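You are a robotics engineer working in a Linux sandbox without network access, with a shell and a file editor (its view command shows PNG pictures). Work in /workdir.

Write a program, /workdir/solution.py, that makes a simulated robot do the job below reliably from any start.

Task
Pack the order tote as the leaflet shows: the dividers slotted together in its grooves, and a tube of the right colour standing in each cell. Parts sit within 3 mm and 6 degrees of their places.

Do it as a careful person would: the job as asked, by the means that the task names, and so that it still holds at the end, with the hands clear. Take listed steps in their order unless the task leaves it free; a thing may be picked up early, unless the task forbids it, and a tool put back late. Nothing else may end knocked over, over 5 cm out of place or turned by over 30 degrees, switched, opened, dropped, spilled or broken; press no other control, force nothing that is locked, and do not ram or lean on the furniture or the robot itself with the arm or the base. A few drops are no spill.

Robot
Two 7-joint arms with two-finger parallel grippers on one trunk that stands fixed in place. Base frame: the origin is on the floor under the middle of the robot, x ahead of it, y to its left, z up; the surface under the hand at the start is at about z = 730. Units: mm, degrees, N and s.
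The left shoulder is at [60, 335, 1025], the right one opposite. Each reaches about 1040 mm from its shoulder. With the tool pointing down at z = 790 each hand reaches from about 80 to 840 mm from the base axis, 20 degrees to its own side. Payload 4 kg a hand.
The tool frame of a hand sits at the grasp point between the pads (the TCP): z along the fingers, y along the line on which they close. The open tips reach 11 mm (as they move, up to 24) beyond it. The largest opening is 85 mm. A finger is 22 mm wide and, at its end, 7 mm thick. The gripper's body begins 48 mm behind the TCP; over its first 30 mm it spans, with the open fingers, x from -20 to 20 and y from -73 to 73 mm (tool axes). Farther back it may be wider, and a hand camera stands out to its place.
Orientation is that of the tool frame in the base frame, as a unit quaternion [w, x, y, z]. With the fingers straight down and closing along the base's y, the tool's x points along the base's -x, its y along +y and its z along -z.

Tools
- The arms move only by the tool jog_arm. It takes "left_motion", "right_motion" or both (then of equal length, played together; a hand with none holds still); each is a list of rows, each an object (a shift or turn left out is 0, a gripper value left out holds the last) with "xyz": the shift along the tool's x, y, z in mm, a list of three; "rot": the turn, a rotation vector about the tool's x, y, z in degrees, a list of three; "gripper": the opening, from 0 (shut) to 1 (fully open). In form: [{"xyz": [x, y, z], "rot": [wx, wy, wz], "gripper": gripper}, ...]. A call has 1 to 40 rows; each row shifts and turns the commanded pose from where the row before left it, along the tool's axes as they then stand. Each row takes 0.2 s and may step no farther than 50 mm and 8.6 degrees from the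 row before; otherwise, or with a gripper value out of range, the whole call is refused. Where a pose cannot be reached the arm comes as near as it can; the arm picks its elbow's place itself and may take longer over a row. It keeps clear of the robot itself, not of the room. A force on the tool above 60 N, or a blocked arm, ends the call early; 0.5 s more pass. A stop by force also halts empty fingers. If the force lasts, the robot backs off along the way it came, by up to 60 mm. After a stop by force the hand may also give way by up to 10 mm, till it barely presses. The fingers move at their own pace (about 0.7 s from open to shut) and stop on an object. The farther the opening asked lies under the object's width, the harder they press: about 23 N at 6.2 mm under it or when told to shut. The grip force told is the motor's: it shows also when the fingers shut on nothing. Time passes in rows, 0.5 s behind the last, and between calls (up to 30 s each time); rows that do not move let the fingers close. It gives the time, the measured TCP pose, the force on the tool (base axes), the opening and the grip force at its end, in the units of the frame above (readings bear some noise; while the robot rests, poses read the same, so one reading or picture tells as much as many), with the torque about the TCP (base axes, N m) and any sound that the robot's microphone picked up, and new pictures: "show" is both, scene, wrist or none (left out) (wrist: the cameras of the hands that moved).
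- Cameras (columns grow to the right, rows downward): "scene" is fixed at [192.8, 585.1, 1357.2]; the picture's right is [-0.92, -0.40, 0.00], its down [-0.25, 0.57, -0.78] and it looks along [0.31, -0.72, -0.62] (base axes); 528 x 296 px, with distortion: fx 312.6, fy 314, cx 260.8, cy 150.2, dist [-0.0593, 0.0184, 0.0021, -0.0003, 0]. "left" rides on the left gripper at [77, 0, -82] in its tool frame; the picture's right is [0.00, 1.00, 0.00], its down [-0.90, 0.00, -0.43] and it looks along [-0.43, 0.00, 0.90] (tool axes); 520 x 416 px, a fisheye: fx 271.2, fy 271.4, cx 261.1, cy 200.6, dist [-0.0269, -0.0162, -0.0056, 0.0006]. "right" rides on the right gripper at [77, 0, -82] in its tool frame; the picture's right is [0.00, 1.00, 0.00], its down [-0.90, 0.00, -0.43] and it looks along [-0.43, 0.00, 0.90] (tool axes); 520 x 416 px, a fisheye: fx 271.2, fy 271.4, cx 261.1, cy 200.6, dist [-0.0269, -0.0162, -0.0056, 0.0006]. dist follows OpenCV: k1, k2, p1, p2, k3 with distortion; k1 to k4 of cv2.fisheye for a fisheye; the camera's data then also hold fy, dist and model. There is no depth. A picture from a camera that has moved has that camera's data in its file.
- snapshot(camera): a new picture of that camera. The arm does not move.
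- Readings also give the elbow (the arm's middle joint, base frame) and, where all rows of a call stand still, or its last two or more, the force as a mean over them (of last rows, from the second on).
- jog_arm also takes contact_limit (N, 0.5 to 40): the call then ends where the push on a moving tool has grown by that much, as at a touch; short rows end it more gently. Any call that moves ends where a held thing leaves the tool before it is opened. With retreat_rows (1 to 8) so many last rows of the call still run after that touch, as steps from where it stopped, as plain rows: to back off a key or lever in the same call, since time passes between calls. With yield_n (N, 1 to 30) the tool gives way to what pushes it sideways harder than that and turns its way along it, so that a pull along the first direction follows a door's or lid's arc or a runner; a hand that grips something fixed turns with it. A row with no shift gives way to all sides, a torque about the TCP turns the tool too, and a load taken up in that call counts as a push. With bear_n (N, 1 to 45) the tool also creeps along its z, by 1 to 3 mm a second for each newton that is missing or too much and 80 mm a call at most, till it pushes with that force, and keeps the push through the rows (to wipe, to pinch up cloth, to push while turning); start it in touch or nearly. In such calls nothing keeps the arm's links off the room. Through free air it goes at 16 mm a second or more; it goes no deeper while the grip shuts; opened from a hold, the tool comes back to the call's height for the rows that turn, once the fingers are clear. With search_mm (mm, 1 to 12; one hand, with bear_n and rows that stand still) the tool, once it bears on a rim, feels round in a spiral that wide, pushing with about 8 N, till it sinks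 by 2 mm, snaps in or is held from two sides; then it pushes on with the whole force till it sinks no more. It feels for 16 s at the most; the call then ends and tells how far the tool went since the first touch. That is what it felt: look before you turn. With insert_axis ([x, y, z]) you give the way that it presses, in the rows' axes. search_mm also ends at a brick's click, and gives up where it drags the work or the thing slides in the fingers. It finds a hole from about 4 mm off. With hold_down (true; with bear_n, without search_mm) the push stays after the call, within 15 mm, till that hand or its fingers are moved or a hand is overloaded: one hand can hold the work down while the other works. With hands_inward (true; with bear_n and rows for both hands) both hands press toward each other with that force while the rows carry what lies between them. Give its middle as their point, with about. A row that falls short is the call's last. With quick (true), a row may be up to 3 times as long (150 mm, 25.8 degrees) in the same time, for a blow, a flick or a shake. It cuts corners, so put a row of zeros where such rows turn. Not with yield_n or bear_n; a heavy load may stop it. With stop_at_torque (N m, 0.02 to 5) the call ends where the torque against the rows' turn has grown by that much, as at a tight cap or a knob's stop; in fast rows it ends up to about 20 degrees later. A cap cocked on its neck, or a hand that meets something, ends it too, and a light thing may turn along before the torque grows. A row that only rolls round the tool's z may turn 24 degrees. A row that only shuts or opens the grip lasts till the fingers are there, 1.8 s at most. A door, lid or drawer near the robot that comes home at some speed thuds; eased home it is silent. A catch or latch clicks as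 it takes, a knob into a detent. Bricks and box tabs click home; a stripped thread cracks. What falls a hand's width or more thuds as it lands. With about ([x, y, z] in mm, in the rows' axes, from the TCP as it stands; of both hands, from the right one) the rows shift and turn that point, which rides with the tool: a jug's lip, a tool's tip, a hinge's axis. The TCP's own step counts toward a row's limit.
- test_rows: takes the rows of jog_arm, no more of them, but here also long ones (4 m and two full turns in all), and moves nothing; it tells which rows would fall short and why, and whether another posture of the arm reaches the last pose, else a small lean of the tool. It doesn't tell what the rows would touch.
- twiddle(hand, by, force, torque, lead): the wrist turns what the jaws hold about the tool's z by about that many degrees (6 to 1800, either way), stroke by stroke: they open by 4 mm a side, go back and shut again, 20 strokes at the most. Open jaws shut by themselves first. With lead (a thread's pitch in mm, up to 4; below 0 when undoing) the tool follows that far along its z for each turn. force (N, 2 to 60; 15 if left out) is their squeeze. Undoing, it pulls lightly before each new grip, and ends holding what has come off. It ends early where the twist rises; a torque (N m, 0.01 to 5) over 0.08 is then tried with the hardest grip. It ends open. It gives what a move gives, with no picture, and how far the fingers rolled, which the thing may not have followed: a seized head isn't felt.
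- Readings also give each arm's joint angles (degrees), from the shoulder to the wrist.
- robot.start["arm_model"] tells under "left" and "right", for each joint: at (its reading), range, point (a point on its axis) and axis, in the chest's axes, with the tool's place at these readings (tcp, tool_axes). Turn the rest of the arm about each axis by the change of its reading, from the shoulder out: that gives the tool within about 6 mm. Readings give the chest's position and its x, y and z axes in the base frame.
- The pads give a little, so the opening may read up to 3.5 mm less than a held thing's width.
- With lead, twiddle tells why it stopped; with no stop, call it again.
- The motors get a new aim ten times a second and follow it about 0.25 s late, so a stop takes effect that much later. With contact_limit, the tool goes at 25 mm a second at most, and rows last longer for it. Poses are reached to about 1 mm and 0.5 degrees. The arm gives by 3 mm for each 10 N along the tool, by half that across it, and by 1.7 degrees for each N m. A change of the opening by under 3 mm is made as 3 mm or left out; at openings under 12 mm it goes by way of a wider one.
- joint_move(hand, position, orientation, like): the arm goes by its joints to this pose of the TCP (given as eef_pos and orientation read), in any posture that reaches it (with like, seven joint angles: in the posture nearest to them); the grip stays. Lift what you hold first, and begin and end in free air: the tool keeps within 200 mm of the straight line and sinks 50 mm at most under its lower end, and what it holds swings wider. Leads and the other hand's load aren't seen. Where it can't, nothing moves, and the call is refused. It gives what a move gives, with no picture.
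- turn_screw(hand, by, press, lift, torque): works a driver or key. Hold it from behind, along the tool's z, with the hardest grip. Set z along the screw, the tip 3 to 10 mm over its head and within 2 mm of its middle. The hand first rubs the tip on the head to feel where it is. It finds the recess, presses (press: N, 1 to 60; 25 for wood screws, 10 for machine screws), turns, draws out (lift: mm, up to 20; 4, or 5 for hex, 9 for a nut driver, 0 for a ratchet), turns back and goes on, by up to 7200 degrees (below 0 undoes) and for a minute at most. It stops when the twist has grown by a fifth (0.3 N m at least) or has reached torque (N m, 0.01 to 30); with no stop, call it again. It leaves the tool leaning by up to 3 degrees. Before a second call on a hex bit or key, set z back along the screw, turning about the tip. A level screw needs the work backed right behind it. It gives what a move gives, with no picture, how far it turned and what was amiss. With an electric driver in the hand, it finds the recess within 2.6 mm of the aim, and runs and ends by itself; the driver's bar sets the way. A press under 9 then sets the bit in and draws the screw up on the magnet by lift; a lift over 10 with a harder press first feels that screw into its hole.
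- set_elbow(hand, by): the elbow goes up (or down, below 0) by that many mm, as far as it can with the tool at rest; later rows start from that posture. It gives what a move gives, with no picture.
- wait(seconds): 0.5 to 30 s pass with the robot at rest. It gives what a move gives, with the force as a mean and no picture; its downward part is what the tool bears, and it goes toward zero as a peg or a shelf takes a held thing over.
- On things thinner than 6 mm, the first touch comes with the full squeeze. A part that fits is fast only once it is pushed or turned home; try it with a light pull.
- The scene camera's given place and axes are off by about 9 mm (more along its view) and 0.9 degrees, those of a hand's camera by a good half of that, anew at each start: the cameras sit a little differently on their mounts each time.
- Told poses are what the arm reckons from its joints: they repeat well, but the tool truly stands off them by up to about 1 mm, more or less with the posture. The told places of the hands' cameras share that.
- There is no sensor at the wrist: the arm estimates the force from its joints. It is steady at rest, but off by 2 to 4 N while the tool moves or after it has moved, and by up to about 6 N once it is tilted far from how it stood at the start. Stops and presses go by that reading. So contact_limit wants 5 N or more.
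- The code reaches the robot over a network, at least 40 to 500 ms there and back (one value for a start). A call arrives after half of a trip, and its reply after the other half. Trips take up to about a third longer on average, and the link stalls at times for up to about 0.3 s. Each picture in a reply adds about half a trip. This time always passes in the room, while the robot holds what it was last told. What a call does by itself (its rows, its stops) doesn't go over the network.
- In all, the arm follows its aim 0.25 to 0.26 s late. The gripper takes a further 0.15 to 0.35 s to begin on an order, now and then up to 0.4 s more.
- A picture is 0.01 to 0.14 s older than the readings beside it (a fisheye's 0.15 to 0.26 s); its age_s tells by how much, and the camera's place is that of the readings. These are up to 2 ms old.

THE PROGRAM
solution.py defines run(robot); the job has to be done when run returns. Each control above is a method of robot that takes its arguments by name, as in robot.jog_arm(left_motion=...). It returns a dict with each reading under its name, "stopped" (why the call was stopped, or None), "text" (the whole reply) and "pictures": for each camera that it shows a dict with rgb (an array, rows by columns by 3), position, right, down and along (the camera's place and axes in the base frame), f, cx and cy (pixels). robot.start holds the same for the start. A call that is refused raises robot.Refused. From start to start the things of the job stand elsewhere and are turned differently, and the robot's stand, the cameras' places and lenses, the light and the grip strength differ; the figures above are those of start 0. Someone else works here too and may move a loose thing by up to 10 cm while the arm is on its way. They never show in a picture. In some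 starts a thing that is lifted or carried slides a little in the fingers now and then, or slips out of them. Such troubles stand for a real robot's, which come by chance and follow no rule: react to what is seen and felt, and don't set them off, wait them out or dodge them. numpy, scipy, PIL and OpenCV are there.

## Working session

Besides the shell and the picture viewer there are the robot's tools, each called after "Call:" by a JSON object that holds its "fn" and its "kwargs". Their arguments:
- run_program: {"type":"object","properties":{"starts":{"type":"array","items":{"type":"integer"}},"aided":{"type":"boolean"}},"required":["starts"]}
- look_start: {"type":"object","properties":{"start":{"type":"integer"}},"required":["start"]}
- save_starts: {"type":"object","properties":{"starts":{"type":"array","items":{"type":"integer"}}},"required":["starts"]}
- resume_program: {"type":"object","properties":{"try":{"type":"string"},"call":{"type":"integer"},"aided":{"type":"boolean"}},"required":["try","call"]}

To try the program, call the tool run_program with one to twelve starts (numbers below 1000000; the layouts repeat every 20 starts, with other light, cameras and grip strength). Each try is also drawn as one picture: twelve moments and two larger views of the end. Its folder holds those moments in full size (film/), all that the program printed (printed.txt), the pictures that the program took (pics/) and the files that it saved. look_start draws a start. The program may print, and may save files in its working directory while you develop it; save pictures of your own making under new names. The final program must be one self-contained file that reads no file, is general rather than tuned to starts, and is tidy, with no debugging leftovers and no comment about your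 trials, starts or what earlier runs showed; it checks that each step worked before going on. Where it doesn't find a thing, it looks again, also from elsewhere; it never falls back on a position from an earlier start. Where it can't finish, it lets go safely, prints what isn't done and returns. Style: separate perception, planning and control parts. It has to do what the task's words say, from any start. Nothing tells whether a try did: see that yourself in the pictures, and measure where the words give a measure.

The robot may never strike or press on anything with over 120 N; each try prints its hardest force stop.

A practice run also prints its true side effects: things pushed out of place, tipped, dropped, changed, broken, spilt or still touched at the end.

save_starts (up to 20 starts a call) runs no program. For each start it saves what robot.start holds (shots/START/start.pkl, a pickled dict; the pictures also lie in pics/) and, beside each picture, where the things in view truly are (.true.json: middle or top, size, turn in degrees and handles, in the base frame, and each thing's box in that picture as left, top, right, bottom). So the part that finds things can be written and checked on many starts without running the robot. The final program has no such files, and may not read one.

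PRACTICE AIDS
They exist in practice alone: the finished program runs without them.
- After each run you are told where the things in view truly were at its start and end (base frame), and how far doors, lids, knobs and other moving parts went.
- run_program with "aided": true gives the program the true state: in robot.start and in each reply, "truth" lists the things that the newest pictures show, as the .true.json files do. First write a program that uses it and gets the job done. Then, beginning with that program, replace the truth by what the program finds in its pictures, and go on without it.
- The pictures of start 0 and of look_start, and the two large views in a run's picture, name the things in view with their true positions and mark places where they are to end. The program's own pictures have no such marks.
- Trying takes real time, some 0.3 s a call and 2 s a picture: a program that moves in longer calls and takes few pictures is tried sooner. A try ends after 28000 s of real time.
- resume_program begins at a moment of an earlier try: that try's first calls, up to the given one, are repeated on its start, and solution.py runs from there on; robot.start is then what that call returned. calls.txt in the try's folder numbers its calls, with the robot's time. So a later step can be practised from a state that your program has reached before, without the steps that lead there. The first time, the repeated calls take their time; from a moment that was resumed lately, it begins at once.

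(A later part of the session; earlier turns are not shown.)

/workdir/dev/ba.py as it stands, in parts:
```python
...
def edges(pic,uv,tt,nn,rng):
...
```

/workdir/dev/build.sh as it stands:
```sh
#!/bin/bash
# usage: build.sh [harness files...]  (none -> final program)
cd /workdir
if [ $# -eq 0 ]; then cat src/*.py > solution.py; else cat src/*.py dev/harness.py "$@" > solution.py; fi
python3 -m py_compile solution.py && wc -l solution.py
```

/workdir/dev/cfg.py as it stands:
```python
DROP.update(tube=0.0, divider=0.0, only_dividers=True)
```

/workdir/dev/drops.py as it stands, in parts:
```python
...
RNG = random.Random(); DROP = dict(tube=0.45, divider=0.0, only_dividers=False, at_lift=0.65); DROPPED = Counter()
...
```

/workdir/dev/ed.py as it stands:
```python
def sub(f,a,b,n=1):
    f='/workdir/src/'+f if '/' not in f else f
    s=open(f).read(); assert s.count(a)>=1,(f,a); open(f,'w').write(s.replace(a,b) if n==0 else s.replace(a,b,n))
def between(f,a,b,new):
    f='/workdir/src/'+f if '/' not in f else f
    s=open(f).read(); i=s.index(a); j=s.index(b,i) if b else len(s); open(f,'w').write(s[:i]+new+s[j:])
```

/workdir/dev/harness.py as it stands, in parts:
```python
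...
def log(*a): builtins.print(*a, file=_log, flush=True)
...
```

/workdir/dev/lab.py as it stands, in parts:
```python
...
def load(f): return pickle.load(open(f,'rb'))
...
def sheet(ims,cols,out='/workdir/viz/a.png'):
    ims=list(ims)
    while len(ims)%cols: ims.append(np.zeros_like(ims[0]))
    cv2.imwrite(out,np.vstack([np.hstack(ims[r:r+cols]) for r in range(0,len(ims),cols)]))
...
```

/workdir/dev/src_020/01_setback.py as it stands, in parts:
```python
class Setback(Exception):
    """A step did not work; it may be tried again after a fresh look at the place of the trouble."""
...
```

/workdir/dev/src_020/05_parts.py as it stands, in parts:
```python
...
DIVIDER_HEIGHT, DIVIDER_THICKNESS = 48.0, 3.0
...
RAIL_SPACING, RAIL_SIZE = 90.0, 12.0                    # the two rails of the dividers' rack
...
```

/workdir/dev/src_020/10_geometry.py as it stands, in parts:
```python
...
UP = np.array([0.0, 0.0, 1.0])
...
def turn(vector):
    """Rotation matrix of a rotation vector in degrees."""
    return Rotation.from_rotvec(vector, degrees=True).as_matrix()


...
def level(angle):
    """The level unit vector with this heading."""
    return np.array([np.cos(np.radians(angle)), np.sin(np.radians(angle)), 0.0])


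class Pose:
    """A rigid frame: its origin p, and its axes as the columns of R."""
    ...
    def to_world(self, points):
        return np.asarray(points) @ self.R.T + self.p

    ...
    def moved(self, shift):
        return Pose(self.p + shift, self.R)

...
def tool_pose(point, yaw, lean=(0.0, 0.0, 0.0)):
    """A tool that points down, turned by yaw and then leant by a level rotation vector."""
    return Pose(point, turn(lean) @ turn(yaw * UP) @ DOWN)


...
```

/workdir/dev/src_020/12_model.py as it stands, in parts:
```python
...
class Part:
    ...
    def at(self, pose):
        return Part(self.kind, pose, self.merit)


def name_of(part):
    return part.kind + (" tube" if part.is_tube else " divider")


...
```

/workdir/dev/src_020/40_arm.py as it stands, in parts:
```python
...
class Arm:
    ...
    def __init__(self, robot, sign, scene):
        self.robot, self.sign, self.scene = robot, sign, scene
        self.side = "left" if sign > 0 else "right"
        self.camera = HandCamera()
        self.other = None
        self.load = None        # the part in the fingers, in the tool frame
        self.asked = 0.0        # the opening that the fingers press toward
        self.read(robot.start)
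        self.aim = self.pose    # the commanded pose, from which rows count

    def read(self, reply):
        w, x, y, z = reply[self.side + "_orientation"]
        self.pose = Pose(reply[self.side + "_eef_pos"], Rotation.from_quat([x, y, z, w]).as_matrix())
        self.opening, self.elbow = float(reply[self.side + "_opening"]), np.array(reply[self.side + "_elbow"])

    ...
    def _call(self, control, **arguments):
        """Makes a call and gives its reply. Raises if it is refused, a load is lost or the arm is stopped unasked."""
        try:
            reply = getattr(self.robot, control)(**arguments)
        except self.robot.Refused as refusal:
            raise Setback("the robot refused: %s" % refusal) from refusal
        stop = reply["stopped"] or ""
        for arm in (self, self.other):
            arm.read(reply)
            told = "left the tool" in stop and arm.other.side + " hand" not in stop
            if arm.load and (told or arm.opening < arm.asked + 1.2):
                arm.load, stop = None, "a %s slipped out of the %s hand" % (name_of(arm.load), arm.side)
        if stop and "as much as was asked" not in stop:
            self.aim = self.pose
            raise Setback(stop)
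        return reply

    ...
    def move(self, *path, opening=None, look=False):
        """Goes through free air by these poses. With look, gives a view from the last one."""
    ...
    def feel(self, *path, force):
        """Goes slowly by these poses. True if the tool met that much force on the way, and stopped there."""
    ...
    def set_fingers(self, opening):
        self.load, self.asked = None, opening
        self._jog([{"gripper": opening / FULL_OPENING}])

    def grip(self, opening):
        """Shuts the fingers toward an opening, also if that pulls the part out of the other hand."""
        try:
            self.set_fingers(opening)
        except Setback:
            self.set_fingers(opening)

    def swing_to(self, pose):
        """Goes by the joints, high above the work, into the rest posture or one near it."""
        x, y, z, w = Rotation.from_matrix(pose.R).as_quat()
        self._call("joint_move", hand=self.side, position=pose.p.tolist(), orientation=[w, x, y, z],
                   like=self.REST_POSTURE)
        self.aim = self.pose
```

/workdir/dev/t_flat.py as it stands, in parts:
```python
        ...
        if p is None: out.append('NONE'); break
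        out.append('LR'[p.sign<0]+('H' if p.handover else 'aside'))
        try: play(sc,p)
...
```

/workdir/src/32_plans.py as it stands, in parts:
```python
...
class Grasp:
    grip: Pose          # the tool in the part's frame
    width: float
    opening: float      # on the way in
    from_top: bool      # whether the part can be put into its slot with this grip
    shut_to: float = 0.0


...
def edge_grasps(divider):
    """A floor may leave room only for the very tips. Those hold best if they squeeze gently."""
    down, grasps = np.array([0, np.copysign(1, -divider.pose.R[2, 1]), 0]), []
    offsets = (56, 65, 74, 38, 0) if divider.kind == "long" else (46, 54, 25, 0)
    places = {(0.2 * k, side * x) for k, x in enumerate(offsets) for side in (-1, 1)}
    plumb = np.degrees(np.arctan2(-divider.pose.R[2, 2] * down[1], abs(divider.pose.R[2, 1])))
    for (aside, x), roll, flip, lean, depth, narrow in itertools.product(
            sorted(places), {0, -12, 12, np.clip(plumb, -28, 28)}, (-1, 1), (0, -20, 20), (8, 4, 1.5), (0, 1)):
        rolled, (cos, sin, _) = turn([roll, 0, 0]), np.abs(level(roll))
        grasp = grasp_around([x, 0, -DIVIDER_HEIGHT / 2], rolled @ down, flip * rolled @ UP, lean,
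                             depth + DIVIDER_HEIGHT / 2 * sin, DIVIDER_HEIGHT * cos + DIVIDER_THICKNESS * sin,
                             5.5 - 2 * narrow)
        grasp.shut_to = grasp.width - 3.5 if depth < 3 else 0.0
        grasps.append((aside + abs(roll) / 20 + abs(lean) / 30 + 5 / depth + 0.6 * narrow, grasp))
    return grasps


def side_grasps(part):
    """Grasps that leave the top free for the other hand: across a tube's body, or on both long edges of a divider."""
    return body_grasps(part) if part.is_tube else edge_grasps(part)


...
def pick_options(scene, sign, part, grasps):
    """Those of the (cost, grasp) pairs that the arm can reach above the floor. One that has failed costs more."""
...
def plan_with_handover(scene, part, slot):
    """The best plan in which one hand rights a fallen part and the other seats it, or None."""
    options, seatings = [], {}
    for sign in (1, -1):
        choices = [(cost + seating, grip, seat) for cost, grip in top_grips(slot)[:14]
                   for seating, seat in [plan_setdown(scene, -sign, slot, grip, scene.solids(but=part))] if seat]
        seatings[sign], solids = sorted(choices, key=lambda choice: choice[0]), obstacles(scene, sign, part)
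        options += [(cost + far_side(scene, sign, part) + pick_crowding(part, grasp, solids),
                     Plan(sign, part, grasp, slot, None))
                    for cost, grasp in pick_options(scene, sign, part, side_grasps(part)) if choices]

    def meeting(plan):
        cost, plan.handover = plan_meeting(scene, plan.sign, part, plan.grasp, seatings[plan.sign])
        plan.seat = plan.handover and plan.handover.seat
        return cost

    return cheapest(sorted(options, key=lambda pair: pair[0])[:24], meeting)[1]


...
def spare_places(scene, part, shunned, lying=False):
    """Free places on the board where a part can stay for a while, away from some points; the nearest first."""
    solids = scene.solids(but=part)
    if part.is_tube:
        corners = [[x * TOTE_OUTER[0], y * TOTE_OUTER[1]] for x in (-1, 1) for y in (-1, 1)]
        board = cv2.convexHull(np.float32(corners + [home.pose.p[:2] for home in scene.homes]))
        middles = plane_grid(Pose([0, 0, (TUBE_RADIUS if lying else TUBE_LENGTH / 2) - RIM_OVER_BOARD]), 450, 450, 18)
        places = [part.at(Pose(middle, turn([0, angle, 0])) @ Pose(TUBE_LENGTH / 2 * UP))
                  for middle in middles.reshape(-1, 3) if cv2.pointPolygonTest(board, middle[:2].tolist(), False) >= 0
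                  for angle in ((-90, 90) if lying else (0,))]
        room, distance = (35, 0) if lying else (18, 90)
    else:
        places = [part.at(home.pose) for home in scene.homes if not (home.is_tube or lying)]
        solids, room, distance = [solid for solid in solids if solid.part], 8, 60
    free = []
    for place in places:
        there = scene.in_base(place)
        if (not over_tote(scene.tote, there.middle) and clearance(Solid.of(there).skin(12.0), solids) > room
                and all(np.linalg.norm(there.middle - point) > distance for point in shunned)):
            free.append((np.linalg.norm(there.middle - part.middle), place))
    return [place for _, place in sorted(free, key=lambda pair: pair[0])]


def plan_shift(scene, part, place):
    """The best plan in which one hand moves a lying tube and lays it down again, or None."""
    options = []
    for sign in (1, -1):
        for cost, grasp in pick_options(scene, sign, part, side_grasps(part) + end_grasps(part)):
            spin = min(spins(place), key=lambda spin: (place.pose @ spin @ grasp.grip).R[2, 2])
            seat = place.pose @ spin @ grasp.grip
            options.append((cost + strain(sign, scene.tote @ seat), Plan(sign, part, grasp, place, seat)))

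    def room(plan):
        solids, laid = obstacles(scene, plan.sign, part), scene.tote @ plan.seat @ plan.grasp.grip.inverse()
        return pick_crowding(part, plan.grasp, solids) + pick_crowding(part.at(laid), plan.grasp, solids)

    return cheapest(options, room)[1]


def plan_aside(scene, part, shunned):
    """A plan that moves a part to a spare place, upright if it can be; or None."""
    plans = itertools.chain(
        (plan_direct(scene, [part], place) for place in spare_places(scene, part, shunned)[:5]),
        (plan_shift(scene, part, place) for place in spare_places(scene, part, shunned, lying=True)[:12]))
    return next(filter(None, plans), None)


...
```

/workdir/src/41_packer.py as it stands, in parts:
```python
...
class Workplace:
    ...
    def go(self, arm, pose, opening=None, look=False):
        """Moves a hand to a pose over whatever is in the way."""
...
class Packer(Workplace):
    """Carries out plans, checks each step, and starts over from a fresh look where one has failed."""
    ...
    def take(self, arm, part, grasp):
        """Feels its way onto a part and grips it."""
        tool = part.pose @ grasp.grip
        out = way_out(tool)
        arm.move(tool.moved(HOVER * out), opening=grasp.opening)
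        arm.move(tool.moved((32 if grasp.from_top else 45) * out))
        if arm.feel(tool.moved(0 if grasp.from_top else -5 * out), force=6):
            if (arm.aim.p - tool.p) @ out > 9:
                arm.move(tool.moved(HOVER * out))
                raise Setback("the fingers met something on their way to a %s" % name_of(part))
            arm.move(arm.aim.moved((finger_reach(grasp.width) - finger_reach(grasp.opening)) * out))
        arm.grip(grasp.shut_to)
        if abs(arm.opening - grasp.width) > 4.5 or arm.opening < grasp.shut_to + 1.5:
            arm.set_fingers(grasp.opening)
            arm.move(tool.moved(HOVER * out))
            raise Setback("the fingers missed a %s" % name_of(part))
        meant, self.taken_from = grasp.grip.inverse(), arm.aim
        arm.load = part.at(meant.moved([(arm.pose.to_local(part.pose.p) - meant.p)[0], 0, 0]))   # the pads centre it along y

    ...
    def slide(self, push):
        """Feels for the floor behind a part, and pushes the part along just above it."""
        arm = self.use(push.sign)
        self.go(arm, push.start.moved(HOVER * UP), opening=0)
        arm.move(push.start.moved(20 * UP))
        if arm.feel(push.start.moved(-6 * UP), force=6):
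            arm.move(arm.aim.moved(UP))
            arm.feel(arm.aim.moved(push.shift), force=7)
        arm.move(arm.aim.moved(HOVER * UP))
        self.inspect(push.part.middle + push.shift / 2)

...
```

```bash
cd /workdir && grep -h "^TRY\|^LOST" runs/01[89]_*/log.txt | cut -c1-120; grep -n -A16 -E "^PLAN 1 short\[352.7" runs/017_start416/log.txt | cut -c1-150 | head -14; grep -E "^PLAN" runs/020_*/log.txt | grep HO | sed -E 's/runs.020_start//; s/.log.txt:PLAN//; s/ x\[.*open/ open/' | cut -c1-130
```

```text
TRY 2.0 0 46 turn z 758.0 760.4 o 48.0 F 2 G 32
TRY 0.7 0 46 turn z 758.1 760.3 o 48.0 F 5 G 33
TRY 2.0 45 46 lift z 758.1 760.4 o 48.0 F -1 G 13
TRY 0.7 45 46 lift z 757.8 760.2 o 48.0 F 4 G 12
TRY -0.7 0 0 turn z 758.0 760.2 o 48.0 F 6 G 32
TRY -0.7 45 0 lift z 758.1 760.3 o 48.0 F 6 G 12
TRY 2.0 0 0 turn z 758.0 760.3 o 48.0 F 2 G 32
TRY 0.7 45 0 lift z 757.9 760.1 o 48.0 F 4 G 12
TRY 2.0 0 46 turn z 757.9 760.4 o 48.0 F 2 G 32
TRY 0.7 0 46 turn z 758.0 760.3 o 48.0 F 5 G 33
TRY 2.0 45 46 held z 766.7 768.9 o 44.7 F -2 G 0
TRY 0.7 45 46 held z 766.9 767.8 o 44.7 F -2 G 0
TRY -0.7 0 0 lift z 768.7 768.3 o 0.0 F -1 G 23
TRY -0.7 45 0 held z 767.9 767.4 o 45.3 F -1 G 0
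TRY 2.0 0 0 lift z 768.7 770.7 o 0.0 F -0 G 25
TRY 0.7 45 0 held z 768.0 769.5 o 45.3 F -2 G 0
TRY 2.0 0 46 lift z 767.2 769.2 o 0.0 F -1 G 27
TRY 0.7 0 46 lift z 767.2 768.2 o 0.0 F 1 G 23
TRY 2.0 45 46 held z 767.7 769.5 o 45.3 F -1 G 0
TRY 0.7 45 46 held z 767.2 768.3 o 45.3 F -1 G 0
TRY -0.7 0 0 lift z 769.8 768.5 o 0.0 F -1 G 24
TRY -0.7 45 0 held z 769.4 768.3 o 45.3 F -0 G 0
TRY 2.0 0 0 lift z 769.3 771.4 o 0.0 F -1 G 26
TRY 0.7 45 0 held z 769.4 770.6 o 45.3 F -2 G 0
TRY 2.0 0 46 lift z 757.9 760.4 o 48.0 F 3 G 24
TRY 0.7 0 46 lift z 757.9 760.2 o 48.0 F 6 G 23
TRY 2.0 45 46 lift z 758.0 760.2 o 48.0 F 3 G 9
TRY 0.7 45 46 lift z 757.9 760.0 o 48.0 F 7 G 9
TRY -0.7 0 0 lift z 757.8 760.3 o 48.0 F 8 G 23
TRY -0.7 45 0 lift z 758.0 760.2 o 48.0 F 8 G 9
TRY 2.0 0 0 lift z 758.0 760.4 o 48.0 F 3 G 24
TRY 0.7 45 0 lift z 757.9 760.1 o 48.0 F 5 G 8
TRY 2.0 0 46 turn z 757.8 760.0 o 48.0 F 2 G 24
TRY 0.7 0 46 lift z 757.9 760.3 o 48.0 F 6 G 23
TRY 2.0 45 46 lift z 758.2 760.1 o 48.0 F 4 G 9
TRY 0.7 45 46 lift z 757.8 760.1 o 48.0 F 6 G 9
TRY -0.7 0 0 lift z 758.0 760.3 o 48.0 F 8 G 23
TRY -0.7 45 0 lift z 757.8 760.2 o 48.0 F 10 G 11
TRY 2.0 0 0 lift z 758.0 760.2 o 48.0 F 0 G 24
TRY 0.7 45 0 lift z 757.9 760.0 o 48.0 F 6 G 9
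TRY 2.0 0 46 turn z 757.8 760.1 o 48.0 F 3 G 23
TRY 0.7 0 46 lift z 757.9 760.5 o 48.0 F 6 G 24
TRY 2.0 45 46 lift z 757.7 760.3 o 48.0 F 1 G 9
TRY 0.7 45 46 lift z 758.0 760.3 o 48.0 F 6 G 9
TRY -0.7 0 0 lift z 757.9 760.0 o 48.0 F 9 G 22
TRY -0.7 45 0 lift z 758.1 760.0 o 48.0 F 8 G 9
TRY 2.0 0 0 turn z 758.1 760.6 o 48.0 F 0 G 24
TRY 0.7 45 0 held z 757.8 760.0 o 48.0 F 6 G 9
TRY 2.0 0 46 turn z 758.3 760.5 o 48.0 F -2 G 26
TRY 0.7 0 46 lift z 766.9 767.4 o 0.0 F -0 G 21
TRY 2.0 45 46 held z 766.8 768.7 o 45.2 F -1 G 0
TRY 0.7 45 46 held z 767.1 767.4 o 45.2 F -3 G 0
TRY -0.7 0 0 lift z 765.2 766.0 o 0.0 F 2 G 17
TRY -0.7 45 0 held z 765.6 764.6 o 45.2 F -2 G 0
TRY 2.0 0 0 lift z 766.2 768.1 o 0.0 F -2 G 22
TRY 0.7 45 0 held z 766.2 767.4 o 45.2 F -1 G 0
TRY 2.0 0 46 lift z 768.5 770.4 o 0.0 F -0 G 22
TRY 0.7 0 46 lift z 768.0 769.3 o 0.0 F -1 G 20
TRY 2.0 45 46 held z 768.3 770.3 o 45.2 F -2 G 0
TRY 0.7 45 46 held z 769.0 769.5 o 45.2 F -0 G 0
TRY -0.7 0 0 lift z 765.9 765.9 o 0.0 F 1 G 18
TRY -0.7 45 0 held z 765.3 764.4 o 45.2 F 2 G 0
TRY 2.0 0 0 lift z 765.0 767.2 o 0.0 F -2 G 16
TRY 0.7 45 0 held z 762.9 763.9 o 45.2 F 1 G 0
TRY 2.0 0 46 lift z 767.9 770.1 o 0.0 F -0 G 21
TRY 0.7 0 46 lift z 768.1 768.1 o 0.0 F -0 G 19
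TRY 2.0 45 46 held z 767.7 769.8 o 45.2 F 1 G 0
TRY 0.7 45 46 held z 767.3 768.3 o 45.2 F 0 G 0
TRY -0.7 0 0 lift z 766.4 765.9 o 0.0 F 0 G 22
TRY -0.7 45 0 held z 766.0 765.6 o 45.2 F -0 G 0
TRY 2.0 0 0 lift z 766.0 768.2 o 0.0 F 0 G 22
TRY 0.7 45 0 held z 765.9 767.0 o 45.2 F 0 G 0
TRY 2.0 0 0 fastup z 757.9 760.8 o 48.0 F 3 G 24 after 21 s at [ 299. -209.  832.]
TRY 2.0 45 0 fasttilt z 758.0 760.0 o 48.0 F 2 G 9 after 39 s at [ 298. -208.  833.]
TRY 0.7 0 0 home z 757.9 760.3 o 48.0 F 6 G 24 after 3 s at [ 297. -209.  768.]
TRY 2.0 0 46 slowtilt z 757.9 760.9 o 48.0 F 3 G 23 after 14 s at [ 301. -255.  834.]
TRY 2.0 0 0 home z 758.2 760.4 o 48.0 F 3 G 23 after 3 s at [ 297. -208.  767.]
TRY 2.0 45 0 lift12 z 758.1 760.3 o 48.0 F 3 G 10 after 2 s at [ 287. -204.  772.]
TRY 0.7 0 0 home z 758.0 760.6 o 48.0 F 9 G 24 after 3 s at [ 288. -206.  771.]
TRY 2.0 0 46 slowtilt z 758.4 760.6 o 48.0 F 1 G 24 after 16 s at [ 305. -251.  836.]
TRY 2.0 0 0 slowtilt z 759.7 760.6 o 48.0 F 3 G 24 after 11 s at [ 298. -209.  830.]
TRY 2.0 45 0 fastside z 757.8 759.9 o 48.0 F 4 G 9 after 35 s at [ 298. -209.  832.]
TRY 0.7 0 0 slowtilt z 759.9 760.5 o 48.0 F 8 G 24 after 12 s at [ 296. -210.  830.]
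TRY 2.0 0 46 slowtilt z 758.0 760.6 o 48.0 F 4 G 24 after 14 s at [ 300. -254.  835.]
TRY 2.0 0 0 lift12 z 758.0 760.6 o 48.0 F 2 G 34 after 1 s at [395. -60. 772.]
TRY 2.0 45 0 gone z 758.2 760.7 o 45.1 F 1 G 0 after 31 s at [398. -60. 762.]
TRY 0.7 0 0 fastup z 758.2 760.4 o 48.0 F 4 G 33 after 22 s at [398. -61. 841.]
TRY 2.0 0 46 slowtilt z 758.0 760.6 o 48.0 F 3 G 34 after 17 s at [ 399. -106.  832.]
TRY 2.0 0 0 slowtilt z 757.9 760.5 o 48.0 F 2 G 33 after 18 s at [399. -60. 832.]
TRY 2.0 45 0 lift12 z 758.2 760.3 o 48.0 F 1 G 8 after 1 s at [404. -59. 772.]
TRY 0.7 0 0 fastup z 757.9 760.4 o 48.0 F 8 G 33 after 19 s at [399. -60. 832.]
TRY 2.0 0 46 lift12 z 768.0 769.5 o 0.0 F -2 G 22 after 2 s at [ 415. -106.  781.]
TRY 2.0 0 0 slowtilt z 758.2 760.3 o 48.0 F 2 G 34 after 11 s at [400. -60. 832.]
TRY 2.0 45 0 lift12 z 757.9 760.6 o 48.0 F 1 G 7 after 1 s at [394. -60. 772.]
TRY 0.7 0 0 slowtilt z 758.1 760.4 o 48.0 F 4 G 34 after 12 s at [399. -61. 832.]
TRY 2.0 0 46 lift12 z 765.6 767.4 o 0.0 F -1 G 27 after 2 s at [ 410. -105.  780.]
436:PLAN 1 short[352.7 -14.6 740.5] z[0.0, 1.0, 0.0] x[1.0, -0.0, 0.0] m0.85 -> short [  0. -42.  -2.] open 59 grip [-46. -20. -24.] HO [420.   -4.6 9
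437-  #316 l t775 [ 310.8 -110.5  890.1] y94  o58.8 F [ 2. -1.  1.] J [55 36 -9 88  6 57 21] E [ 205  134 1368]  
438-  #317 l t778 [307.5 -40.5 875.1] y156  o58.8 F [-0.  2.  0.] J [ 62  30   8 102  -6  49 -27] E [ 164  149 1390]  
439-  #318 l t780 [306.9 -14.4 845.3] y180  o58.8 F [-0. -1. -0.] J [ 64  31  14 108 -10  43 -44] E [ 160  139 1386] PIC pick 
440-REFIT pick short[352.7 -14.6 740.5] z[0.0, 1.0, 0.0] x[1.0, -0.0, 0.0] m0.85 => [ 0.9 -0.7  0. ] m0.87
441-  #319 l t781 [307.9 -15.1 845.6] y180  o58.8 F [-0. -0.  1.] J [ 63  30  13 108 -10  43 -44] E [ 161  140 1387]  
442-  #320 l t783 [307.9 -14.8 805.9] y180  o58.8 F [-0.  1.  0.] J [ 62  35  12 110 -12  36 -43] E [ 177  118 1369]  
443-  #321 l t786 [308.  -15.1 758.3] y180  o58.8 F [0. 0. 2.] J [ 61  41  10 111 -14  29 -41] E [ 199   92 1343]  STOP  row 11 (left hand): the force
444-  #322 l t787 [308.  -15.2 760.3] y180  o58.8 F [ 1. -1.  0.] J [ 61  40  10 111 -14  29 -41] E [ 198   93 1344]  
445-  #323 l t789 [308.2 -15.5 760.9] y180  o48.0 F [1. 0. 0.] J [ 61  40  10 111 -13  30 -42] E [ 198   93 1344]  
446-  #324 l t792 [307.9 -15.1 815.4] y180  o48.0 F [-1. -1. -0.] J [ 62  34  12 109 -11  38 -43] E [ 174  124 1373]  
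447-  #325 l t796 [335.9  -9.5 915.9] y-148 [-16.  -0.   0.] o48.0 F [-2. -0.  1.] J [ 54  19  15 113 -27  40 -53] E [ 147  219 1422]  
448-  #326 l t799 [381.8  -0.4 923.1] y-95 [-42.   0.   0.] o48.0 F [-0.  1.  3.] J [ 30  24  12 123 -73  47 -44] E [ 209  251 1410]  
449-  #327 l t802 [428.5   9.3 930.3] y-42 [-69.  -0.   0.] o48.0 F [1. 0. 2.] J [ 11  41   8 122 -90  74 -66] E [ 335  283 1340]  
403 -1 long[ 524.9 -276.6  749.3] z[0.92, 0.0, -0.39] open 56 grip [ 74.  10. -28.] HO [420.  -25.3 960. ]
403 -1 short[458.8 -98.5 794.3] z[0.62, 0.78, -0.06] open 59 grip [ 54.  14. -24.] HO [420.  -25.4 960. ]
403 -1 short[ 372.7 -206.2  747.9] z[0.89, 0.44, -0.08] open 55 grip [-60.  16. -24.] HO [420.  -25.4 960. ]
409 -1 long[ 473.6 -192.4  751.6] z[-0.94, 0.02, 0.34] open 57 grip [ 56.  -9. -21.] HO [420.  -25.3 915. ]
409 -1 short[ 474.8 -274.7  752.5] z[1.0, 0.0, 0.0] open 59 grip [ 46.  18. -24.] HO [420.  -24.5 960. ]
410 -1 long[ 525.  -326.9  754.9] z[-0.98, -0.0, 0.19] open 59 grip [-74. -14. -24.] HO [420.  -75.1 960. ]
413 -1 long[ 477.  -226.8  756.1] z[-0.95, -0.01, 0.3] open 59 grip [-74. -14. -24.] HO [420.   24.8 960. ]
413 -1 short[ 474.9 -165.4  748.9] z[0.94, 0.32, -0.08] open 59 grip [-54.  14. -24.] HO [420.   25.6 960. ]
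413 -1 short[ 375.6 -126.8  744.6] z[0.85, 0.52, -0.08] open 59 grip [-46.  20. -24.] HO [420.   25.2 960. ]
414 -1 long[ 473.7 -128.3  757. ] z[-0.98, 0.03, 0.18] open 59 grip [ 56. -14. -24.] HO [420.   75.6 960. ]
414 -1 short[384.7 -66.4 746.3] z[0.83, 0.55, -0.06] open 59 grip [-25.  18. -24.] HO [420.   76.3 960. ]
418 -1 long[ 511.1 -250.   780. ] z[-0.97, -0.24, -0.08] open 59 grip [ 74. -14. -24.] HO [ 420.  -124.1  960. ]
418 -1 short[ 434.  -347.3  748.5] z[-0.97, -0.25, -0.01] open 59 grip [ 54. -14. -24.] HO [ 420.  -124.1  960. ]
```

```bash
cd /workdir && python3 - <<'EOF'
exec(open('dev/ed.py').read())
sub('32_plans.py','''    shut_to: float = 0.0
''','''    firm: bool = True   # whether it lasts through a handover
''')
sub('32_plans.py','''    """A floor may leave room only for the very tips. Those hold best if they squeeze gently."""''','''    """Grasps on both long edges. A floor may leave room only for the very tips, which do not hold for long."""''')
sub('32_plans.py','''        grasp.shut_to = grasp.width - 3.5 if depth < 3 else 0.0
''','''        grasp.firm = depth > 3
''')
sub('32_plans.py','''for cost, grasp in pick_options(scene, sign, part, side_grasps(part)) if choices]''','''for cost, grasp in pick_options(scene, sign, part, side_grasps(part)) if choices and grasp.firm]''')
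sub('32_plans.py','''    """Free places on the board where a part can stay for a while, away from some points; the nearest first."""''','''    """Free places where a part can stay for a while, away from some points; the nearest first.

    Tubes go on the board. Dividers go into the rack, or flat across its rails, where fingers get well around them.
    """''')
sub('32_plans.py','''        places = [part.at(home.pose) for home in scene.homes if not (home.is_tube or lying)]
''','''        on_rails = [Pose([0, aside, RAIL_SIZE + DIVIDER_THICKNESS / 2 - DIVIDER_HEIGHT], turn([angle, 0, 0]))
                    @ Pose(DIVIDER_HEIGHT / 2 * UP) for aside in (-12, 0, 12) for angle in (-90, 90)]
        places = [part.at(home.pose @ pose) for home in scene.homes if not home.is_tube
                  for pose in (on_rails if lying else [Pose([0, 0, 0])])]
''')
sub('32_plans.py','''    """The best plan in which one hand moves a lying tube and lays it down again, or None."""''','''    """The best plan in which one hand moves a lying part and lays it down again, or None."""''')
sub('32_plans.py','''spare_places(scene, part, shunned, lying=True)[:12]))''','''spare_places(scene, part, shunned, lying=True)[:24]))''')
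sub('40_arm.py','''        self.asked = 0.0        # the opening that the fingers press toward
''','')
sub('40_arm.py','arm.opening < arm.asked + 1.2','arm.opening < 1.2')
sub('40_arm.py','''        self.load, self.asked = None, opening
''','''        self.load = None
''')
between('40_arm.py','    def grip(self, opening):','    def swing_to','''    def shut(self):
        """Shuts the fingers, also if that pulls the part out of the other hand."""
        try:
            self.set_fingers(0.0)
        except Setback:
            self.set_fingers(0.0)

''')
sub('41_packer.py','arm.grip(grasp.shut_to)','arm.shut()')
sub('41_packer.py','arm.opening < grasp.shut_to + 1.5','arm.opening < 1.5')
sub('41_packer.py','''            arm.move(arm.aim.moved(UP))
            arm.feel(arm.aim.moved(push.shift), force=7)''','''            arm.move(arm.aim.moved(1.3 * UP))
            arm.feel(arm.aim.moved(push.shift), force=10)''')
sub('/workdir/dev/t_flat.py',"else 'aside'))","else 'aside' if p.place.upright else 'shift%d/%d'%(p.place.pose.p[0],p.grasp.grip.p[0])))")
EOF
grep -n "shut_to\|asked" src/* dev/*.py | cut -c1-100; timeout 570 python3 dev/t_flat.py 0 40
```

```text
src/40_arm.py:33:        """Makes a call and gives its reply. Raises if it is refused, a load is los
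src/40_arm.py:44:        if stop and "as much as was asked" not in stop:
dev/t9.py:13:p=plan_packing(sc,sc.slots[1]); print(p and (p.sign,p.grasp.grip.p,p.grasp.shut_to,p.ha
0 short [ -67. -135.] yaw 10 Rshift-92/-46 RH 4s
1 short [  36. -151.] yaw -17 Rshift19/-25 RH 4s
2 long [   5. -137.] yaw 6 push[45.  5.  0.] Rshift43/-56 RH 7s
3 long [-106. -139.] yaw 6 Rshift43/56 RH 7s
4 short [-102. -125.] yaw -2 Rshift-116/0 RH 4s
5 short [-117. -118.] yaw -82 Rshift-137/0 RH 4s
6 short [ -35. -120.] yaw -11 push[-44.   8.   0.] Rshift-92/-46 RH 7s
7 short [-111. -120.] yaw 3 Rshift-137/0 RH 4s
8 long [-110. -142.] yaw -14 Rshift43/-56 RH 6s
9 short [  31. -123.] yaw 5 push[45.  4.  0.] Rshift43/46 RH 6s
10 short [ -91. -126.] yaw -53 Rshift-116/-46 RH 5s
11 long [   1. -142.] yaw 4 push[-45.  -3.   0.] Rshift43/56 RH 11s
12 long [ -76. -136.] yaw -17 Rshift43/56 RH 9s
13 short [-113. -133.] yaw -66 Rshift-137/25 RH 4s
14 short [ -67. -130.] yaw -39 Rshift-92/46 RH 5s
15 short [  35. -143.] yaw 32 Rshift19/25 RH 4s
16 short [  71. -151.] yaw 22 Rshift43/-54 RH 4s
17 short [-112.  -60.] yaw -60 Rshift-137/-54 RH 4s
18 long [-103. -109.] yaw -77 Rshift43/38 RH 7s
19 short [  44. -125.] yaw 20 push[42. 16.  0.] Rshift43/-46 RH 7s
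20 long [-129. -147.] yaw 32 Rshift43/56 RH 6s
21 short [  70. -146.] yaw -21 Rshift43/-46 RH 4s
22 long [-124.  -67.] yaw 77 Rshift43/56 RH 8s
23 short [-127.  -82.] yaw -89 Rshift-149/-54 RH 4s
24 long [-119.  -97.] yaw 84 Rshift43/56 RH 9s
25 long [-124. -108.] yaw -86 Rshift43/56 RH 8s
26 short [ -93. -124.] yaw -57 Rshift-116/-46 RH 4s
27 short [-127. -133.] yaw -54 Rshift-149/54 RH 4s
28 short [ -30. -152.] yaw -11 Rshift-59/25 RH 5s
29 long [  47. -135.] yaw 10 Rshift43/65 RH 6s
30 long [-96. -66.] yaw -86 Rshift43/-56 RH 9s
31 short [ -70. -151.] yaw 7 Rshift-92/-25 RH 5s
32 long [ -33. -149.] yaw 15 Raside Rshift-71/38 RH 6s
33 short [  31. -165.] yaw -8 Rshift-2/-46 RH 4s
34 long [ -96. -126.] yaw -21 Rshift43/-38 RH 7s
35 long [  41. -169.] yaw -8 Rshift43/65 RH 7s
36 long [-129.  -97.] yaw -25 Rshift43/-56 RH 9s
37 short [-116. -150.] yaw 2 Lshift-137/46 RH 4s
38 short [  11. -138.] yaw 9 push[64. 10.  0.] Rshift43/-46 RH 7s
39 short [ -82. -161.] yaw -7 Lshift-104/46 RH 5s
ok 40 of 40
```

```bash
cd /workdir && cat > dev/flats.py <<'EOF'
# drops each divider, leant, over the lane between tote and rack (dev only)
_put = Packer.put; LAID = set()
def put(self, arm, slot, seat):
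    if slot in self.scene.slots and not slot.is_tube and slot not in LAID:
        LAID.add(slot)
        lane = RNG.random() < 0.65
        spot = self.scene.tote.to_world([RNG.uniform(-50, 50), -135, 50] if lane else [RNG.uniform(-135, -120), RNG.uniform(-130, 0), 30])
        yaw = (-180 if lane else -90) + RNG.uniform(-12, 12)
        T = tool_pose(spot, yaw, 30 * level(yaw) * (-1 if lane else 1))
        self.go(arm, T); arm.set_fingers(30); log('DROP', name_of(slot), 'row', T.p.round())
        raise Setback('(test) dropped a ' + name_of(slot))
    return _put(self, arm, slot, seat)
Packer.put = put
EOF
dev/build.sh dev/trace.py dev/drops.py dev/cfg.py dev/flats.py
```

```text
2277 solution.py
```

Call:
{"fn": "run_program", "kwargs": {"starts": [510,511,513,516], "aided": true}}

```text
start 510: the program ran to its end; ended at 1116 s after 470 calls; force stops 0; side effects: none; picture: runs/023_start510/film.png
truly, at the start (base frame, mm): long divider middle [410.0, -325.0, 763.0], turned -90.0 degrees; long divider middle [545.0, -325.0, 763.0], turned -90.0 degrees; short divider middle [365.0, -325.0, 763.0], turned -90.0 degrees; short divider middle [455.0, -325.0, 763.0], turned -90.0 degrees; short divider middle [500.0, -325.0, 763.0], turned -90.0 degrees; red capped tube middle [560.0, 225.0, 777.0], turned -42.0 degrees; red capped tube middle [420.0, 226.0, 777.0], turned -55.0 degrees; blue capped tube middle [419.0, 88.0, 777.0], turned -34.0 degrees; green capped tube middle [419.0, 156.0, 777.0], turned -77.0 degrees; yellow capped tube middle [492.0, 89.0, 777.0], turned -70.0 degrees; red capped tube middle [490.0, 160.0, 777.0], turned -91.0 degrees; blue capped tube middle [562.0, 90.0, 777.0], turned -108.0 degrees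; blue capped tube middle [560.0, 159.0, 777.0], turned -73.0 degrees; yellow capped tube middle [350.0, 224.0, 777.0], turned -118.0 degrees; yellow capped tube middle [490.0, 224.0, 777.0], turned -69.0 degrees; red capped tube middle [349.0, 90.0, 777.0], turned -67.0 degrees
truly, at the end (base frame, mm): long divider middle [411.0, -326.0, 752.0], turned -90.0 degrees; long divider middle [395.0, -169.0, 746.0], turned -95.0 degrees; short divider middle [365.0, -325.0, 763.0], turned -90.0 degrees; short divider middle [455.0, -325.0, 763.0], turned -90.0 degrees; short divider middle [500.0, -325.0, 763.0], turned -90.0 degrees; red capped tube middle [560.0, 225.0, 777.0], turned -42.0 degrees; red capped tube middle [420.0, 226.0, 777.0], turned -55.0 degrees; blue capped tube middle [419.0, 88.0, 777.0], turned -34.0 degrees; green capped tube middle [419.0, 156.0, 777.0], turned -77.0 degrees; yellow capped tube middle [492.0, 89.0, 777.0], turned -70.0 degrees; red capped tube middle [490.0, 160.0, 777.0], turned -91.0 degrees; blue capped tube middle [562.0, 90.0, 777.0], turned -108.0 degrees; blue capped tube middle [560.0, 159.0, 777.0], turned -73.0 degrees; yellow capped tube middle [350.0, 224.0, 777.0], turned -118.0 degrees; yellow capped tube middle [490.0, 224.0, 777.0], turned -69.0 degrees; red capped tube middle [349.0, 90.0, 777.0], turned -67.0 degrees
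Stopped: a long divider could not be brought into its place.
Not finished. Still to be packed: long divider, long divider, short divider, short divider, short di

start 511: the program ran to its end; ended at 696 s after 261 calls; force stops 0; side effects: none; picture: runs/023_start511/film.png
truly, at the start (base frame, mm): long divider middle [460.0, -175.0, 763.0], turned -90.0 degrees; long divider middle [595.0, -175.0, 763.0], turned -90.0 degrees; short divider middle [415.0, -175.0, 763.0], turned -90.0 degrees; short divider middle [505.0, -175.0, 763.0], turned -90.0 degrees; short divider middle [550.0, -175.0, 763.0], turned -90.0 degrees; red capped tube middle [610.0, 375.0, 777.0], turned -42.0 degrees; red capped tube middle [470.0, 376.0, 777.0], turned -55.0 degrees; blue capped tube middle [469.0, 238.0, 777.0], turned -34.0 degrees; green capped tube middle [469.0, 306.0, 777.0], turned -77.0 degrees; yellow capped tube middle [542.0, 239.0, 777.0], turned -70.0 degrees; red capped tube middle [540.0, 310.0, 777.0], turned -91.0 degrees; blue capped tube middle [612.0, 240.0, 777.0], turned -108.0 degrees; blue capped tube middle [610.0, 309.0, 777.0], turned -73.0 degrees; yellow capped tube middle [400.0, 374.0, 777.0], turned -118.0 degrees; yellow capped tube middle [540.0, 374.0, 777.0], turned -69.0 degrees; red capped tube middle [399.0, 240.0, 777.0], turned -67.0 degrees
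truly, at the end (base frame, mm): long divider middle [561.0, 76.0, 767.0], turned 90.0 degrees; long divider middle [451.0, 49.0, 747.0], turned -89.0 degrees; short divider middle [414.0, -175.0, 763.0], turned -90.0 degrees; short divider middle [504.0, -175.0, 763.0], turned -90.0 degrees; short divider middle [549.0, -175.0, 763.0], turned -90.0 degrees; red capped tube middle [610.0, 375.0, 777.0], turned -42.0 degrees; red capped tube middle [470.0, 376.0, 777.0], turned -55.0 degrees; blue capped tube middle [469.0, 238.0, 777.0], turned -34.0 degrees; green capped tube middle [468.0, 306.0, 777.0], turned -77.0 degrees; yellow capped tube middle [542.0, 239.0, 777.0], turned -70.0 degrees; red capped tube middle [540.0, 310.0, 777.0], turned -91.0 degrees; blue capped tube middle [612.0, 240.0, 777.0], turned -108.0 degrees; blue capped tube middle [610.0, 309.0, 777.0], turned -73.0 degrees; yellow capped tube middle [400.0, 374.0, 777.0], turned -118.0 degrees; yellow capped tube middle [540.0, 374.0, 777.0], turned -69.0 degrees; red capped tube middle [399.0, 240.0, 777.0], turned -67.0 degrees
Stopped: a long divider could not be brought into its place.
Not finished. Still to be packed: long divider, short divider, short divider, short divider.

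start 513: the program ran to its end; ended at 818 s after 356 calls; force stops 0; side effects: none; picture: runs/023_start513/film.png
truly, at the start (base frame, mm): long divider middle [360.0, -225.0, 763.0], turned -90.0 degrees; long divider middle [495.0, -225.0, 763.0], turned -90.0 degrees; short divider middle [315.0, -225.0, 763.0], turned -90.0 degrees; short divider middle [405.0, -225.0, 763.0], turned -90.0 degrees; short divider middle [450.0, -225.0, 763.0], turned -90.0 degrees; red capped tube middle [613.0, 278.0, 768.0], turned 84.0 degrees; red capped tube middle [370.0, 326.0, 777.0], turned -55.0 degrees; blue capped tube middle [369.0, 188.0, 777.0], turned -34.0 degrees; green capped tube middle [369.0, 256.0, 777.0], turned -77.0 degrees; yellow capped tube middle [432.0, 158.0, 777.0], turned 46.0 degrees; red capped tube middle [440.0, 259.0, 777.0], turned -91.0 degrees; blue capped tube middle [512.0, 190.0, 777.0], turned -108.0 degrees; blue capped tube middle [510.0, 259.0, 777.0], turned -73.0 degrees; yellow capped tube middle [300.0, 324.0, 777.0], turned -118.0 degrees; yellow capped tube middle [440.0, 324.0, 777.0], turned -69.0 degrees; red capped tube middle [299.0, 190.0, 777.0], turned -67.0 degrees
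truly, at the end (base frame, mm): long divider middle [496.0, -226.0, 771.0], turned 90.0 degrees; long divider middle [397.0, -87.0, 747.0], turned 180.0 degrees; short divider middle [315.0, -225.0, 763.0], turned -90.0 degrees; short divider middle [405.0, -225.0, 763.0], turned -90.0 degrees; short divider middle [450.0, -225.0, 763.0], turned -90.0 degrees; red capped tube middle [613.0, 278.0, 768.0], turned 84.0 degrees; red capped tube middle [370.0, 326.0, 777.0], turned -55.0 degrees; blue capped tube middle [370.0, 188.0, 777.0], turned -34.0 degrees; green capped tube middle [369.0, 256.0, 777.0], turned -77.0 degrees; yellow capped tube middle [432.0, 158.0, 777.0], turned 46.0 degrees; red capped tube middle [440.0, 259.0, 777.0], turned -91.0 degrees; blue capped tube middle [512.0, 190.0, 777.0], turned -108.0 degrees; blue capped tube middle [510.0, 259.0, 777.0], turned -73.0 degrees; yellow capped tube middle [300.0, 324.0, 777.0], turned -118.0 degrees; yellow capped tube middle [440.0, 324.0, 777.0], turned -69.0 degrees; red capped tube middle [299.0, 190.0, 777.0], turned -67.0 degrees
Stopped: a long divider could not be brought into its place.
Not finished. Still to be packed: long divider, long divider, short divider, short divider, short di

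start 516: the program ran to its end; ended at 813 s after 358 calls; force stops 0; side effects: none; picture: runs/023_start516/film.png
truly, at the start (base frame, mm): long divider middle [360.0, -375.0, 763.0], turned -90.0 degrees; long divider middle [495.0, -375.0, 763.0], turned -90.0 degrees; short divider middle [315.0, -375.0, 763.0], turned -90.0 degrees; short divider middle [405.0, -375.0, 763.0], turned -90.0 degrees; short divider middle [450.0, -375.0, 763.0], turned -90.0 degrees; red capped tube middle [619.0, 201.0, 768.0], turned 99.0 degrees; red capped tube middle [370.0, 176.0, 777.0], turned -55.0 degrees; blue capped tube middle [369.0, 38.0, 777.0], turned -34.0 degrees; green capped tube middle [369.0, 106.0, 777.0], turned -77.0 degrees; yellow capped tube middle [442.0, 39.0, 777.0], turned -70.0 degrees; red capped tube middle [440.0, 110.0, 777.0], turned -91.0 degrees; blue capped tube middle [512.0, 40.0, 777.0], turned -108.0 degrees; blue capped tube middle [510.0, 109.0, 777.0], turned -73.0 degrees; yellow capped tube middle [300.0, 174.0, 777.0], turned -118.0 degrees; yellow capped tube middle [440.0, 174.0, 777.0], turned -69.0 degrees; red capped tube middle [299.0, 40.0, 777.0], turned -67.0 degrees
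truly, at the end (base frame, mm): long divider middle [461.0, -124.0, 767.0], turned -91.0 degrees; long divider middle [347.0, -165.0, 747.0], turned 88.0 degrees; short divider middle [315.0, -375.0, 763.0], turned -90.0 degrees; short divider middle [405.0, -375.0, 763.0], turned -90.0 degrees; short divider middle [450.0, -375.0, 763.0], turned -90.0 degrees; red capped tube middle [619.0, 201.0, 768.0], turned 99.0 degrees; red capped tube middle [370.0, 176.0, 777.0], turned -55.0 degrees; blue capped tube middle [369.0, 38.0, 777.0], turned -34.0 degrees; green capped tube middle [369.0, 106.0, 777.0], turned -77.0 degrees; yellow capped tube middle [442.0, 39.0, 777.0], turned -70.0 degrees; red capped tube middle [440.0, 110.0, 777.0], turned -91.0 degrees; blue capped tube middle [512.0, 40.0, 777.0], turned -108.0 degrees; blue capped tube middle [510.0, 109.0, 777.0], turned -73.0 degrees; yellow capped tube middle [300.0, 174.0, 777.0], turned -118.0 degrees; yellow capped tube middle [440.0, 174.0, 777.0], turned -69.0 degrees; red capped tube middle [299.0, 40.0, 777.0], turned -67.0 degrees
Stopped: a long divider could not be brought into its place.
Not finished. Still to be packed: long divider, short divider, short divider, short divider.
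```

```bash
cd /workdir && for s in 510 511 513 516; do echo == $s; grep -E "^(PLAN|PRINT|DROP|ODD)" runs/023_start$s/log.txt | grep -v "(test)\|ODD  ||" | sed -E 's/-> (long|short) //' | uniq | cut -c1-190 | head -11; done; ls runs/023_start511/v*inspect* | tail -4; rm -f viz/a.png; python3 - <<'EOF'
exec(open('/workdir/dev/lab.py').read())
ims=[]
for s in (511,513):
    fs=sorted(glob.glob(f'/workdir/runs/023_start{s}/v*_inspect.pkl'))[-4:]
    for f in fs[:3]:
        p=load(f); ims.append(cv2.resize(np.ascontiguousarray(p['rgb'][20:330,100:420,::-1]),None,fx=1.4,fy=1.4,interpolation=cv2.INTER_CUBIC))
sheet(ims,3)
EOF
```

```text
== 510
PLAN -1 long[ 545.  -325.3  763. ] m0.68 [21.  0. -2.] open 25 grip [0. 0. 4.] 
DROP long divider row [ 361. -168.  823.]
ODD long[ 391.1 -166.7  740.5] z[1.0, -0.09, 0.0] x[0.09, 1.0, 0.0] m0.78 || TRUE long[ 392. -168.  746.] t90 y-96
ODD long[ 392.1 -167.3  740.5] z[0.99, -0.1, 0.0] x[0.1, 0.99, 0.0] m0.83 || TRUE long[ 392. -168.  746.] t90 y-96
PLAN -1 long[ 410.5 -325.9  763. ] m0.83 [  55. -250.   -6.] open 25 grip [0. 0. 4.] 
PRINT Setback: a long divider slipped out of the right hand.
ODD long[ 392.1 -167.3  740.5] z[0.99, -0.1, 0.0] x[0.1, 0.99, 0.0] m0.83 || TRUE long[ 391. -325.  752.] t90 y-89; long[ 392. -168.  746.] t90 y-96
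ODD long[ 392.1 -167.3  740.5] z[0.99, -0.1, 0.0] x[0.1, 0.99, 0.0] m0.83; long[ 391.4 -325.9  752.5] z[-1.0, -0.01, 0.0] x[-0.01, 1.0, 0.0] m0.77 || TRUE long[ 391. -325.  752.] t90 y-89; l
PLAN -1 long[ 391.4 -325.9  752.5] z[-1.0, -0.01, 0.0] x[-0.01, 1.0, 0.0] m0.77 [  79. -250.  -40.] open 59 grip [-79. -13. -24.] 
ODD long[ 392.1 -167.3  740.5] z[0.99, -0.1, 0.0] x[0.1, 0.99, 0.0] m0.83; long[ 544.7 -327.8  752.5] z[1.0, 0.01, 0.0] x[-0.01, 1.0, 0.0] m0.91 || TRUE long[ 545. -327.  752.] t90 y90; long
PLAN -1 long[ 544.7 -327.8  752.5] z[1.0, 0.01, 0.0] x[-0.01, 1.0, 0.0] m0.91 [-104. -251.  -40.] open 59 grip [ 79.  13. -24.] 
== 511
ODD long[ 593.8 -175.6  763. ] m0.58 || TRUE 
PLAN -1 long[ 593.8 -175.6  763. ] m0.58 [21.  0. -2.] open 25 grip [0. 0. 4.] 
DROP long divider row [581. -60. 843.]
ODD long[581.4 -37.5 744.5] z[-0.01, 0.96, 0.28] x[1.0, 0.01, 0.01] m0.91 || TRUE long[584. -36. 747.] t75 y-180
ODD long[581.8 -35.5 744.8] z[0.0, 0.98, 0.2] x[1.0, -0.0, -0.0] m0.87 || TRUE long[584. -36. 747.] t75 y-180
PLAN -1 long[ 459.1 -174.9  763. ] m0.82 [  55. -250.   -6.] open 25 grip [0. 0. 4.] 
PRINT Setback: a long divider does not stand where it was put.
ODD long[581.5 -37.9 744.7] z[-0.01, 0.96, 0.28] x[1.0, 0.01, 0.01] m0.95 || TRUE long[ 595. -177.  771.] t6 y-89; long[583. -36. 747.] t75 y-180
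ODD long[581.5 -37.9 744.7] z[-0.01, 0.96, 0.28] x[1.0, 0.01, 0.01] m0.95; long[ 593.3 -177.1  763. ] m0.54 || TRUE long[ 595. -177.  771.] t6 y-89; long[583. -36. 747.] t75 y-180
PLAN -1 long[ 593.3 -177.1  763. ] m0.54 [21.  0. -2.] open 25 grip [0. 0. 4.] 
PRINT Setback: no long divider can be taken.
== 513
ODD long[ 495.1 -225.1  763. ] m0.57 || TRUE 
PLAN -1 long[ 495.1 -225.1  763. ] m0.57 [21.  0. -2.] open 25 grip [0. 0. 4.] 
DROP long divider row [ 396. -110.  843.]
ODD long[397.7 -86.2 746.9] z[-0.0, 0.96, 0.27] x[-1.0, -0.0, -0.0] m0.71 || TRUE long[397. -86. 747.] t75 y180
ODD short[ 405.6 -225.3  763. ] m0.59; long[ 360.9 -226.   763. ] m0.53; long[397.2 -86.5 745.1] z[-0.0, 0.96, 0.28] x[1.0, 0.0, -0.0] m0.86 || TRUE long[397. -86. 747.] t75 y180
PLAN -1 long[ 360.9 -226.   763. ] m0.53 [  54. -250.   -6.] open 25 grip [0. 0. 4.] 
PLAN -1 long[ 494.5 -225.4  763. ] m0.68 [ -80. -251.   -6.] open 25 grip [0. 0. 4.] 
PRINT Setback: a long divider does not stand where it was put.
ODD short[ 405.6 -225.3  763. ] m0.59; long[396.8 -86.7 745.4] z[-0.0, 0.96, 0.28] x[-1.0, -0.0, -0.0] m0.78 || TRUE long[ 359. -224.  771.] t7 y91; long[396. -86. 747.] t75 y180
ODD long[396.8 -86.7 745.4] z[-0.0, 0.96, 0.28] x[-1.0, -0.0, -0.0] m0.78; long[ 359.9 -224.1  770.9] z[-0.05, 0.11, 0.99] x[-0.02, 0.99, -0.11] m0.79 || TRUE long[ 359. -224.  771.] t7 y91;
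PLAN -1 long[ 359.9 -224.1  770.9] z[-0.05, 0.11, 0.99] x[-0.02, 0.99, -0.11] m0.79 [  54. -250.   -6.] open 25 grip [0. 0. 4.] 
== 516
PLAN -1 long[ 494.6 -375.8  763. ] m0.65 [21.  0. -2.] open 25 grip [0. 0. 4.] 
DROP long divider row [ 309. -146.  823.]
ODD long[ 347.3 -149.3  745.3] z[0.97, 0.0, 0.25] x[-0.01, 1.0, 0.01] m0.77 || TRUE long[ 347. -149.  746.] t76 y-89
ODD long[ 348.4 -150.   740.5] z[1.0, 0.0, 0.0] x[-0.0, 1.0, 0.0] m0.80 || TRUE long[ 347. -149.  746.] t76 y-89
PLAN -1 long[ 360.3 -375.4  763. ] m0.81 [  56. -250.   -6.] open 25 grip [0. 0. 4.] 
PLAN -1 long[ 494.6 -375.8  763. ] m0.79 [ -79. -251.   -6.] open 25 grip [0. 0. 4.] 
PLAN -1 long[ 360.3 -375.4  763. ] m0.78 [  56. -250.   -6.] open 25 grip [0. 0. 4.] 
PLAN -1 long[ 494.6 -375.8  763. ] m0.74 [ -79. -251.   -6.] open 25 grip [0. 0. 4.] 
PRINT Setback: a long divider slipped out of the right hand.
ODD long[ 346.9 -149.3  744.9] z[0.97, 0.01, 0.23] x[-0.01, 1.0, -0.0] m0.81 || TRUE long[ 347. -149.  746.] t76 y-89
PLAN -1 long[ 494.9 -377.3  763. ] m0.72 [21.  0. -2.] open 25 grip [-21.   0.   4.] 
runs/023_start511/v255_l_inspect.pkl
runs/023_start511/v256_l_inspect.pkl
runs/023_start511/v258_l_inspect.pkl
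runs/023_start511/v259_l_inspect.pkl
```

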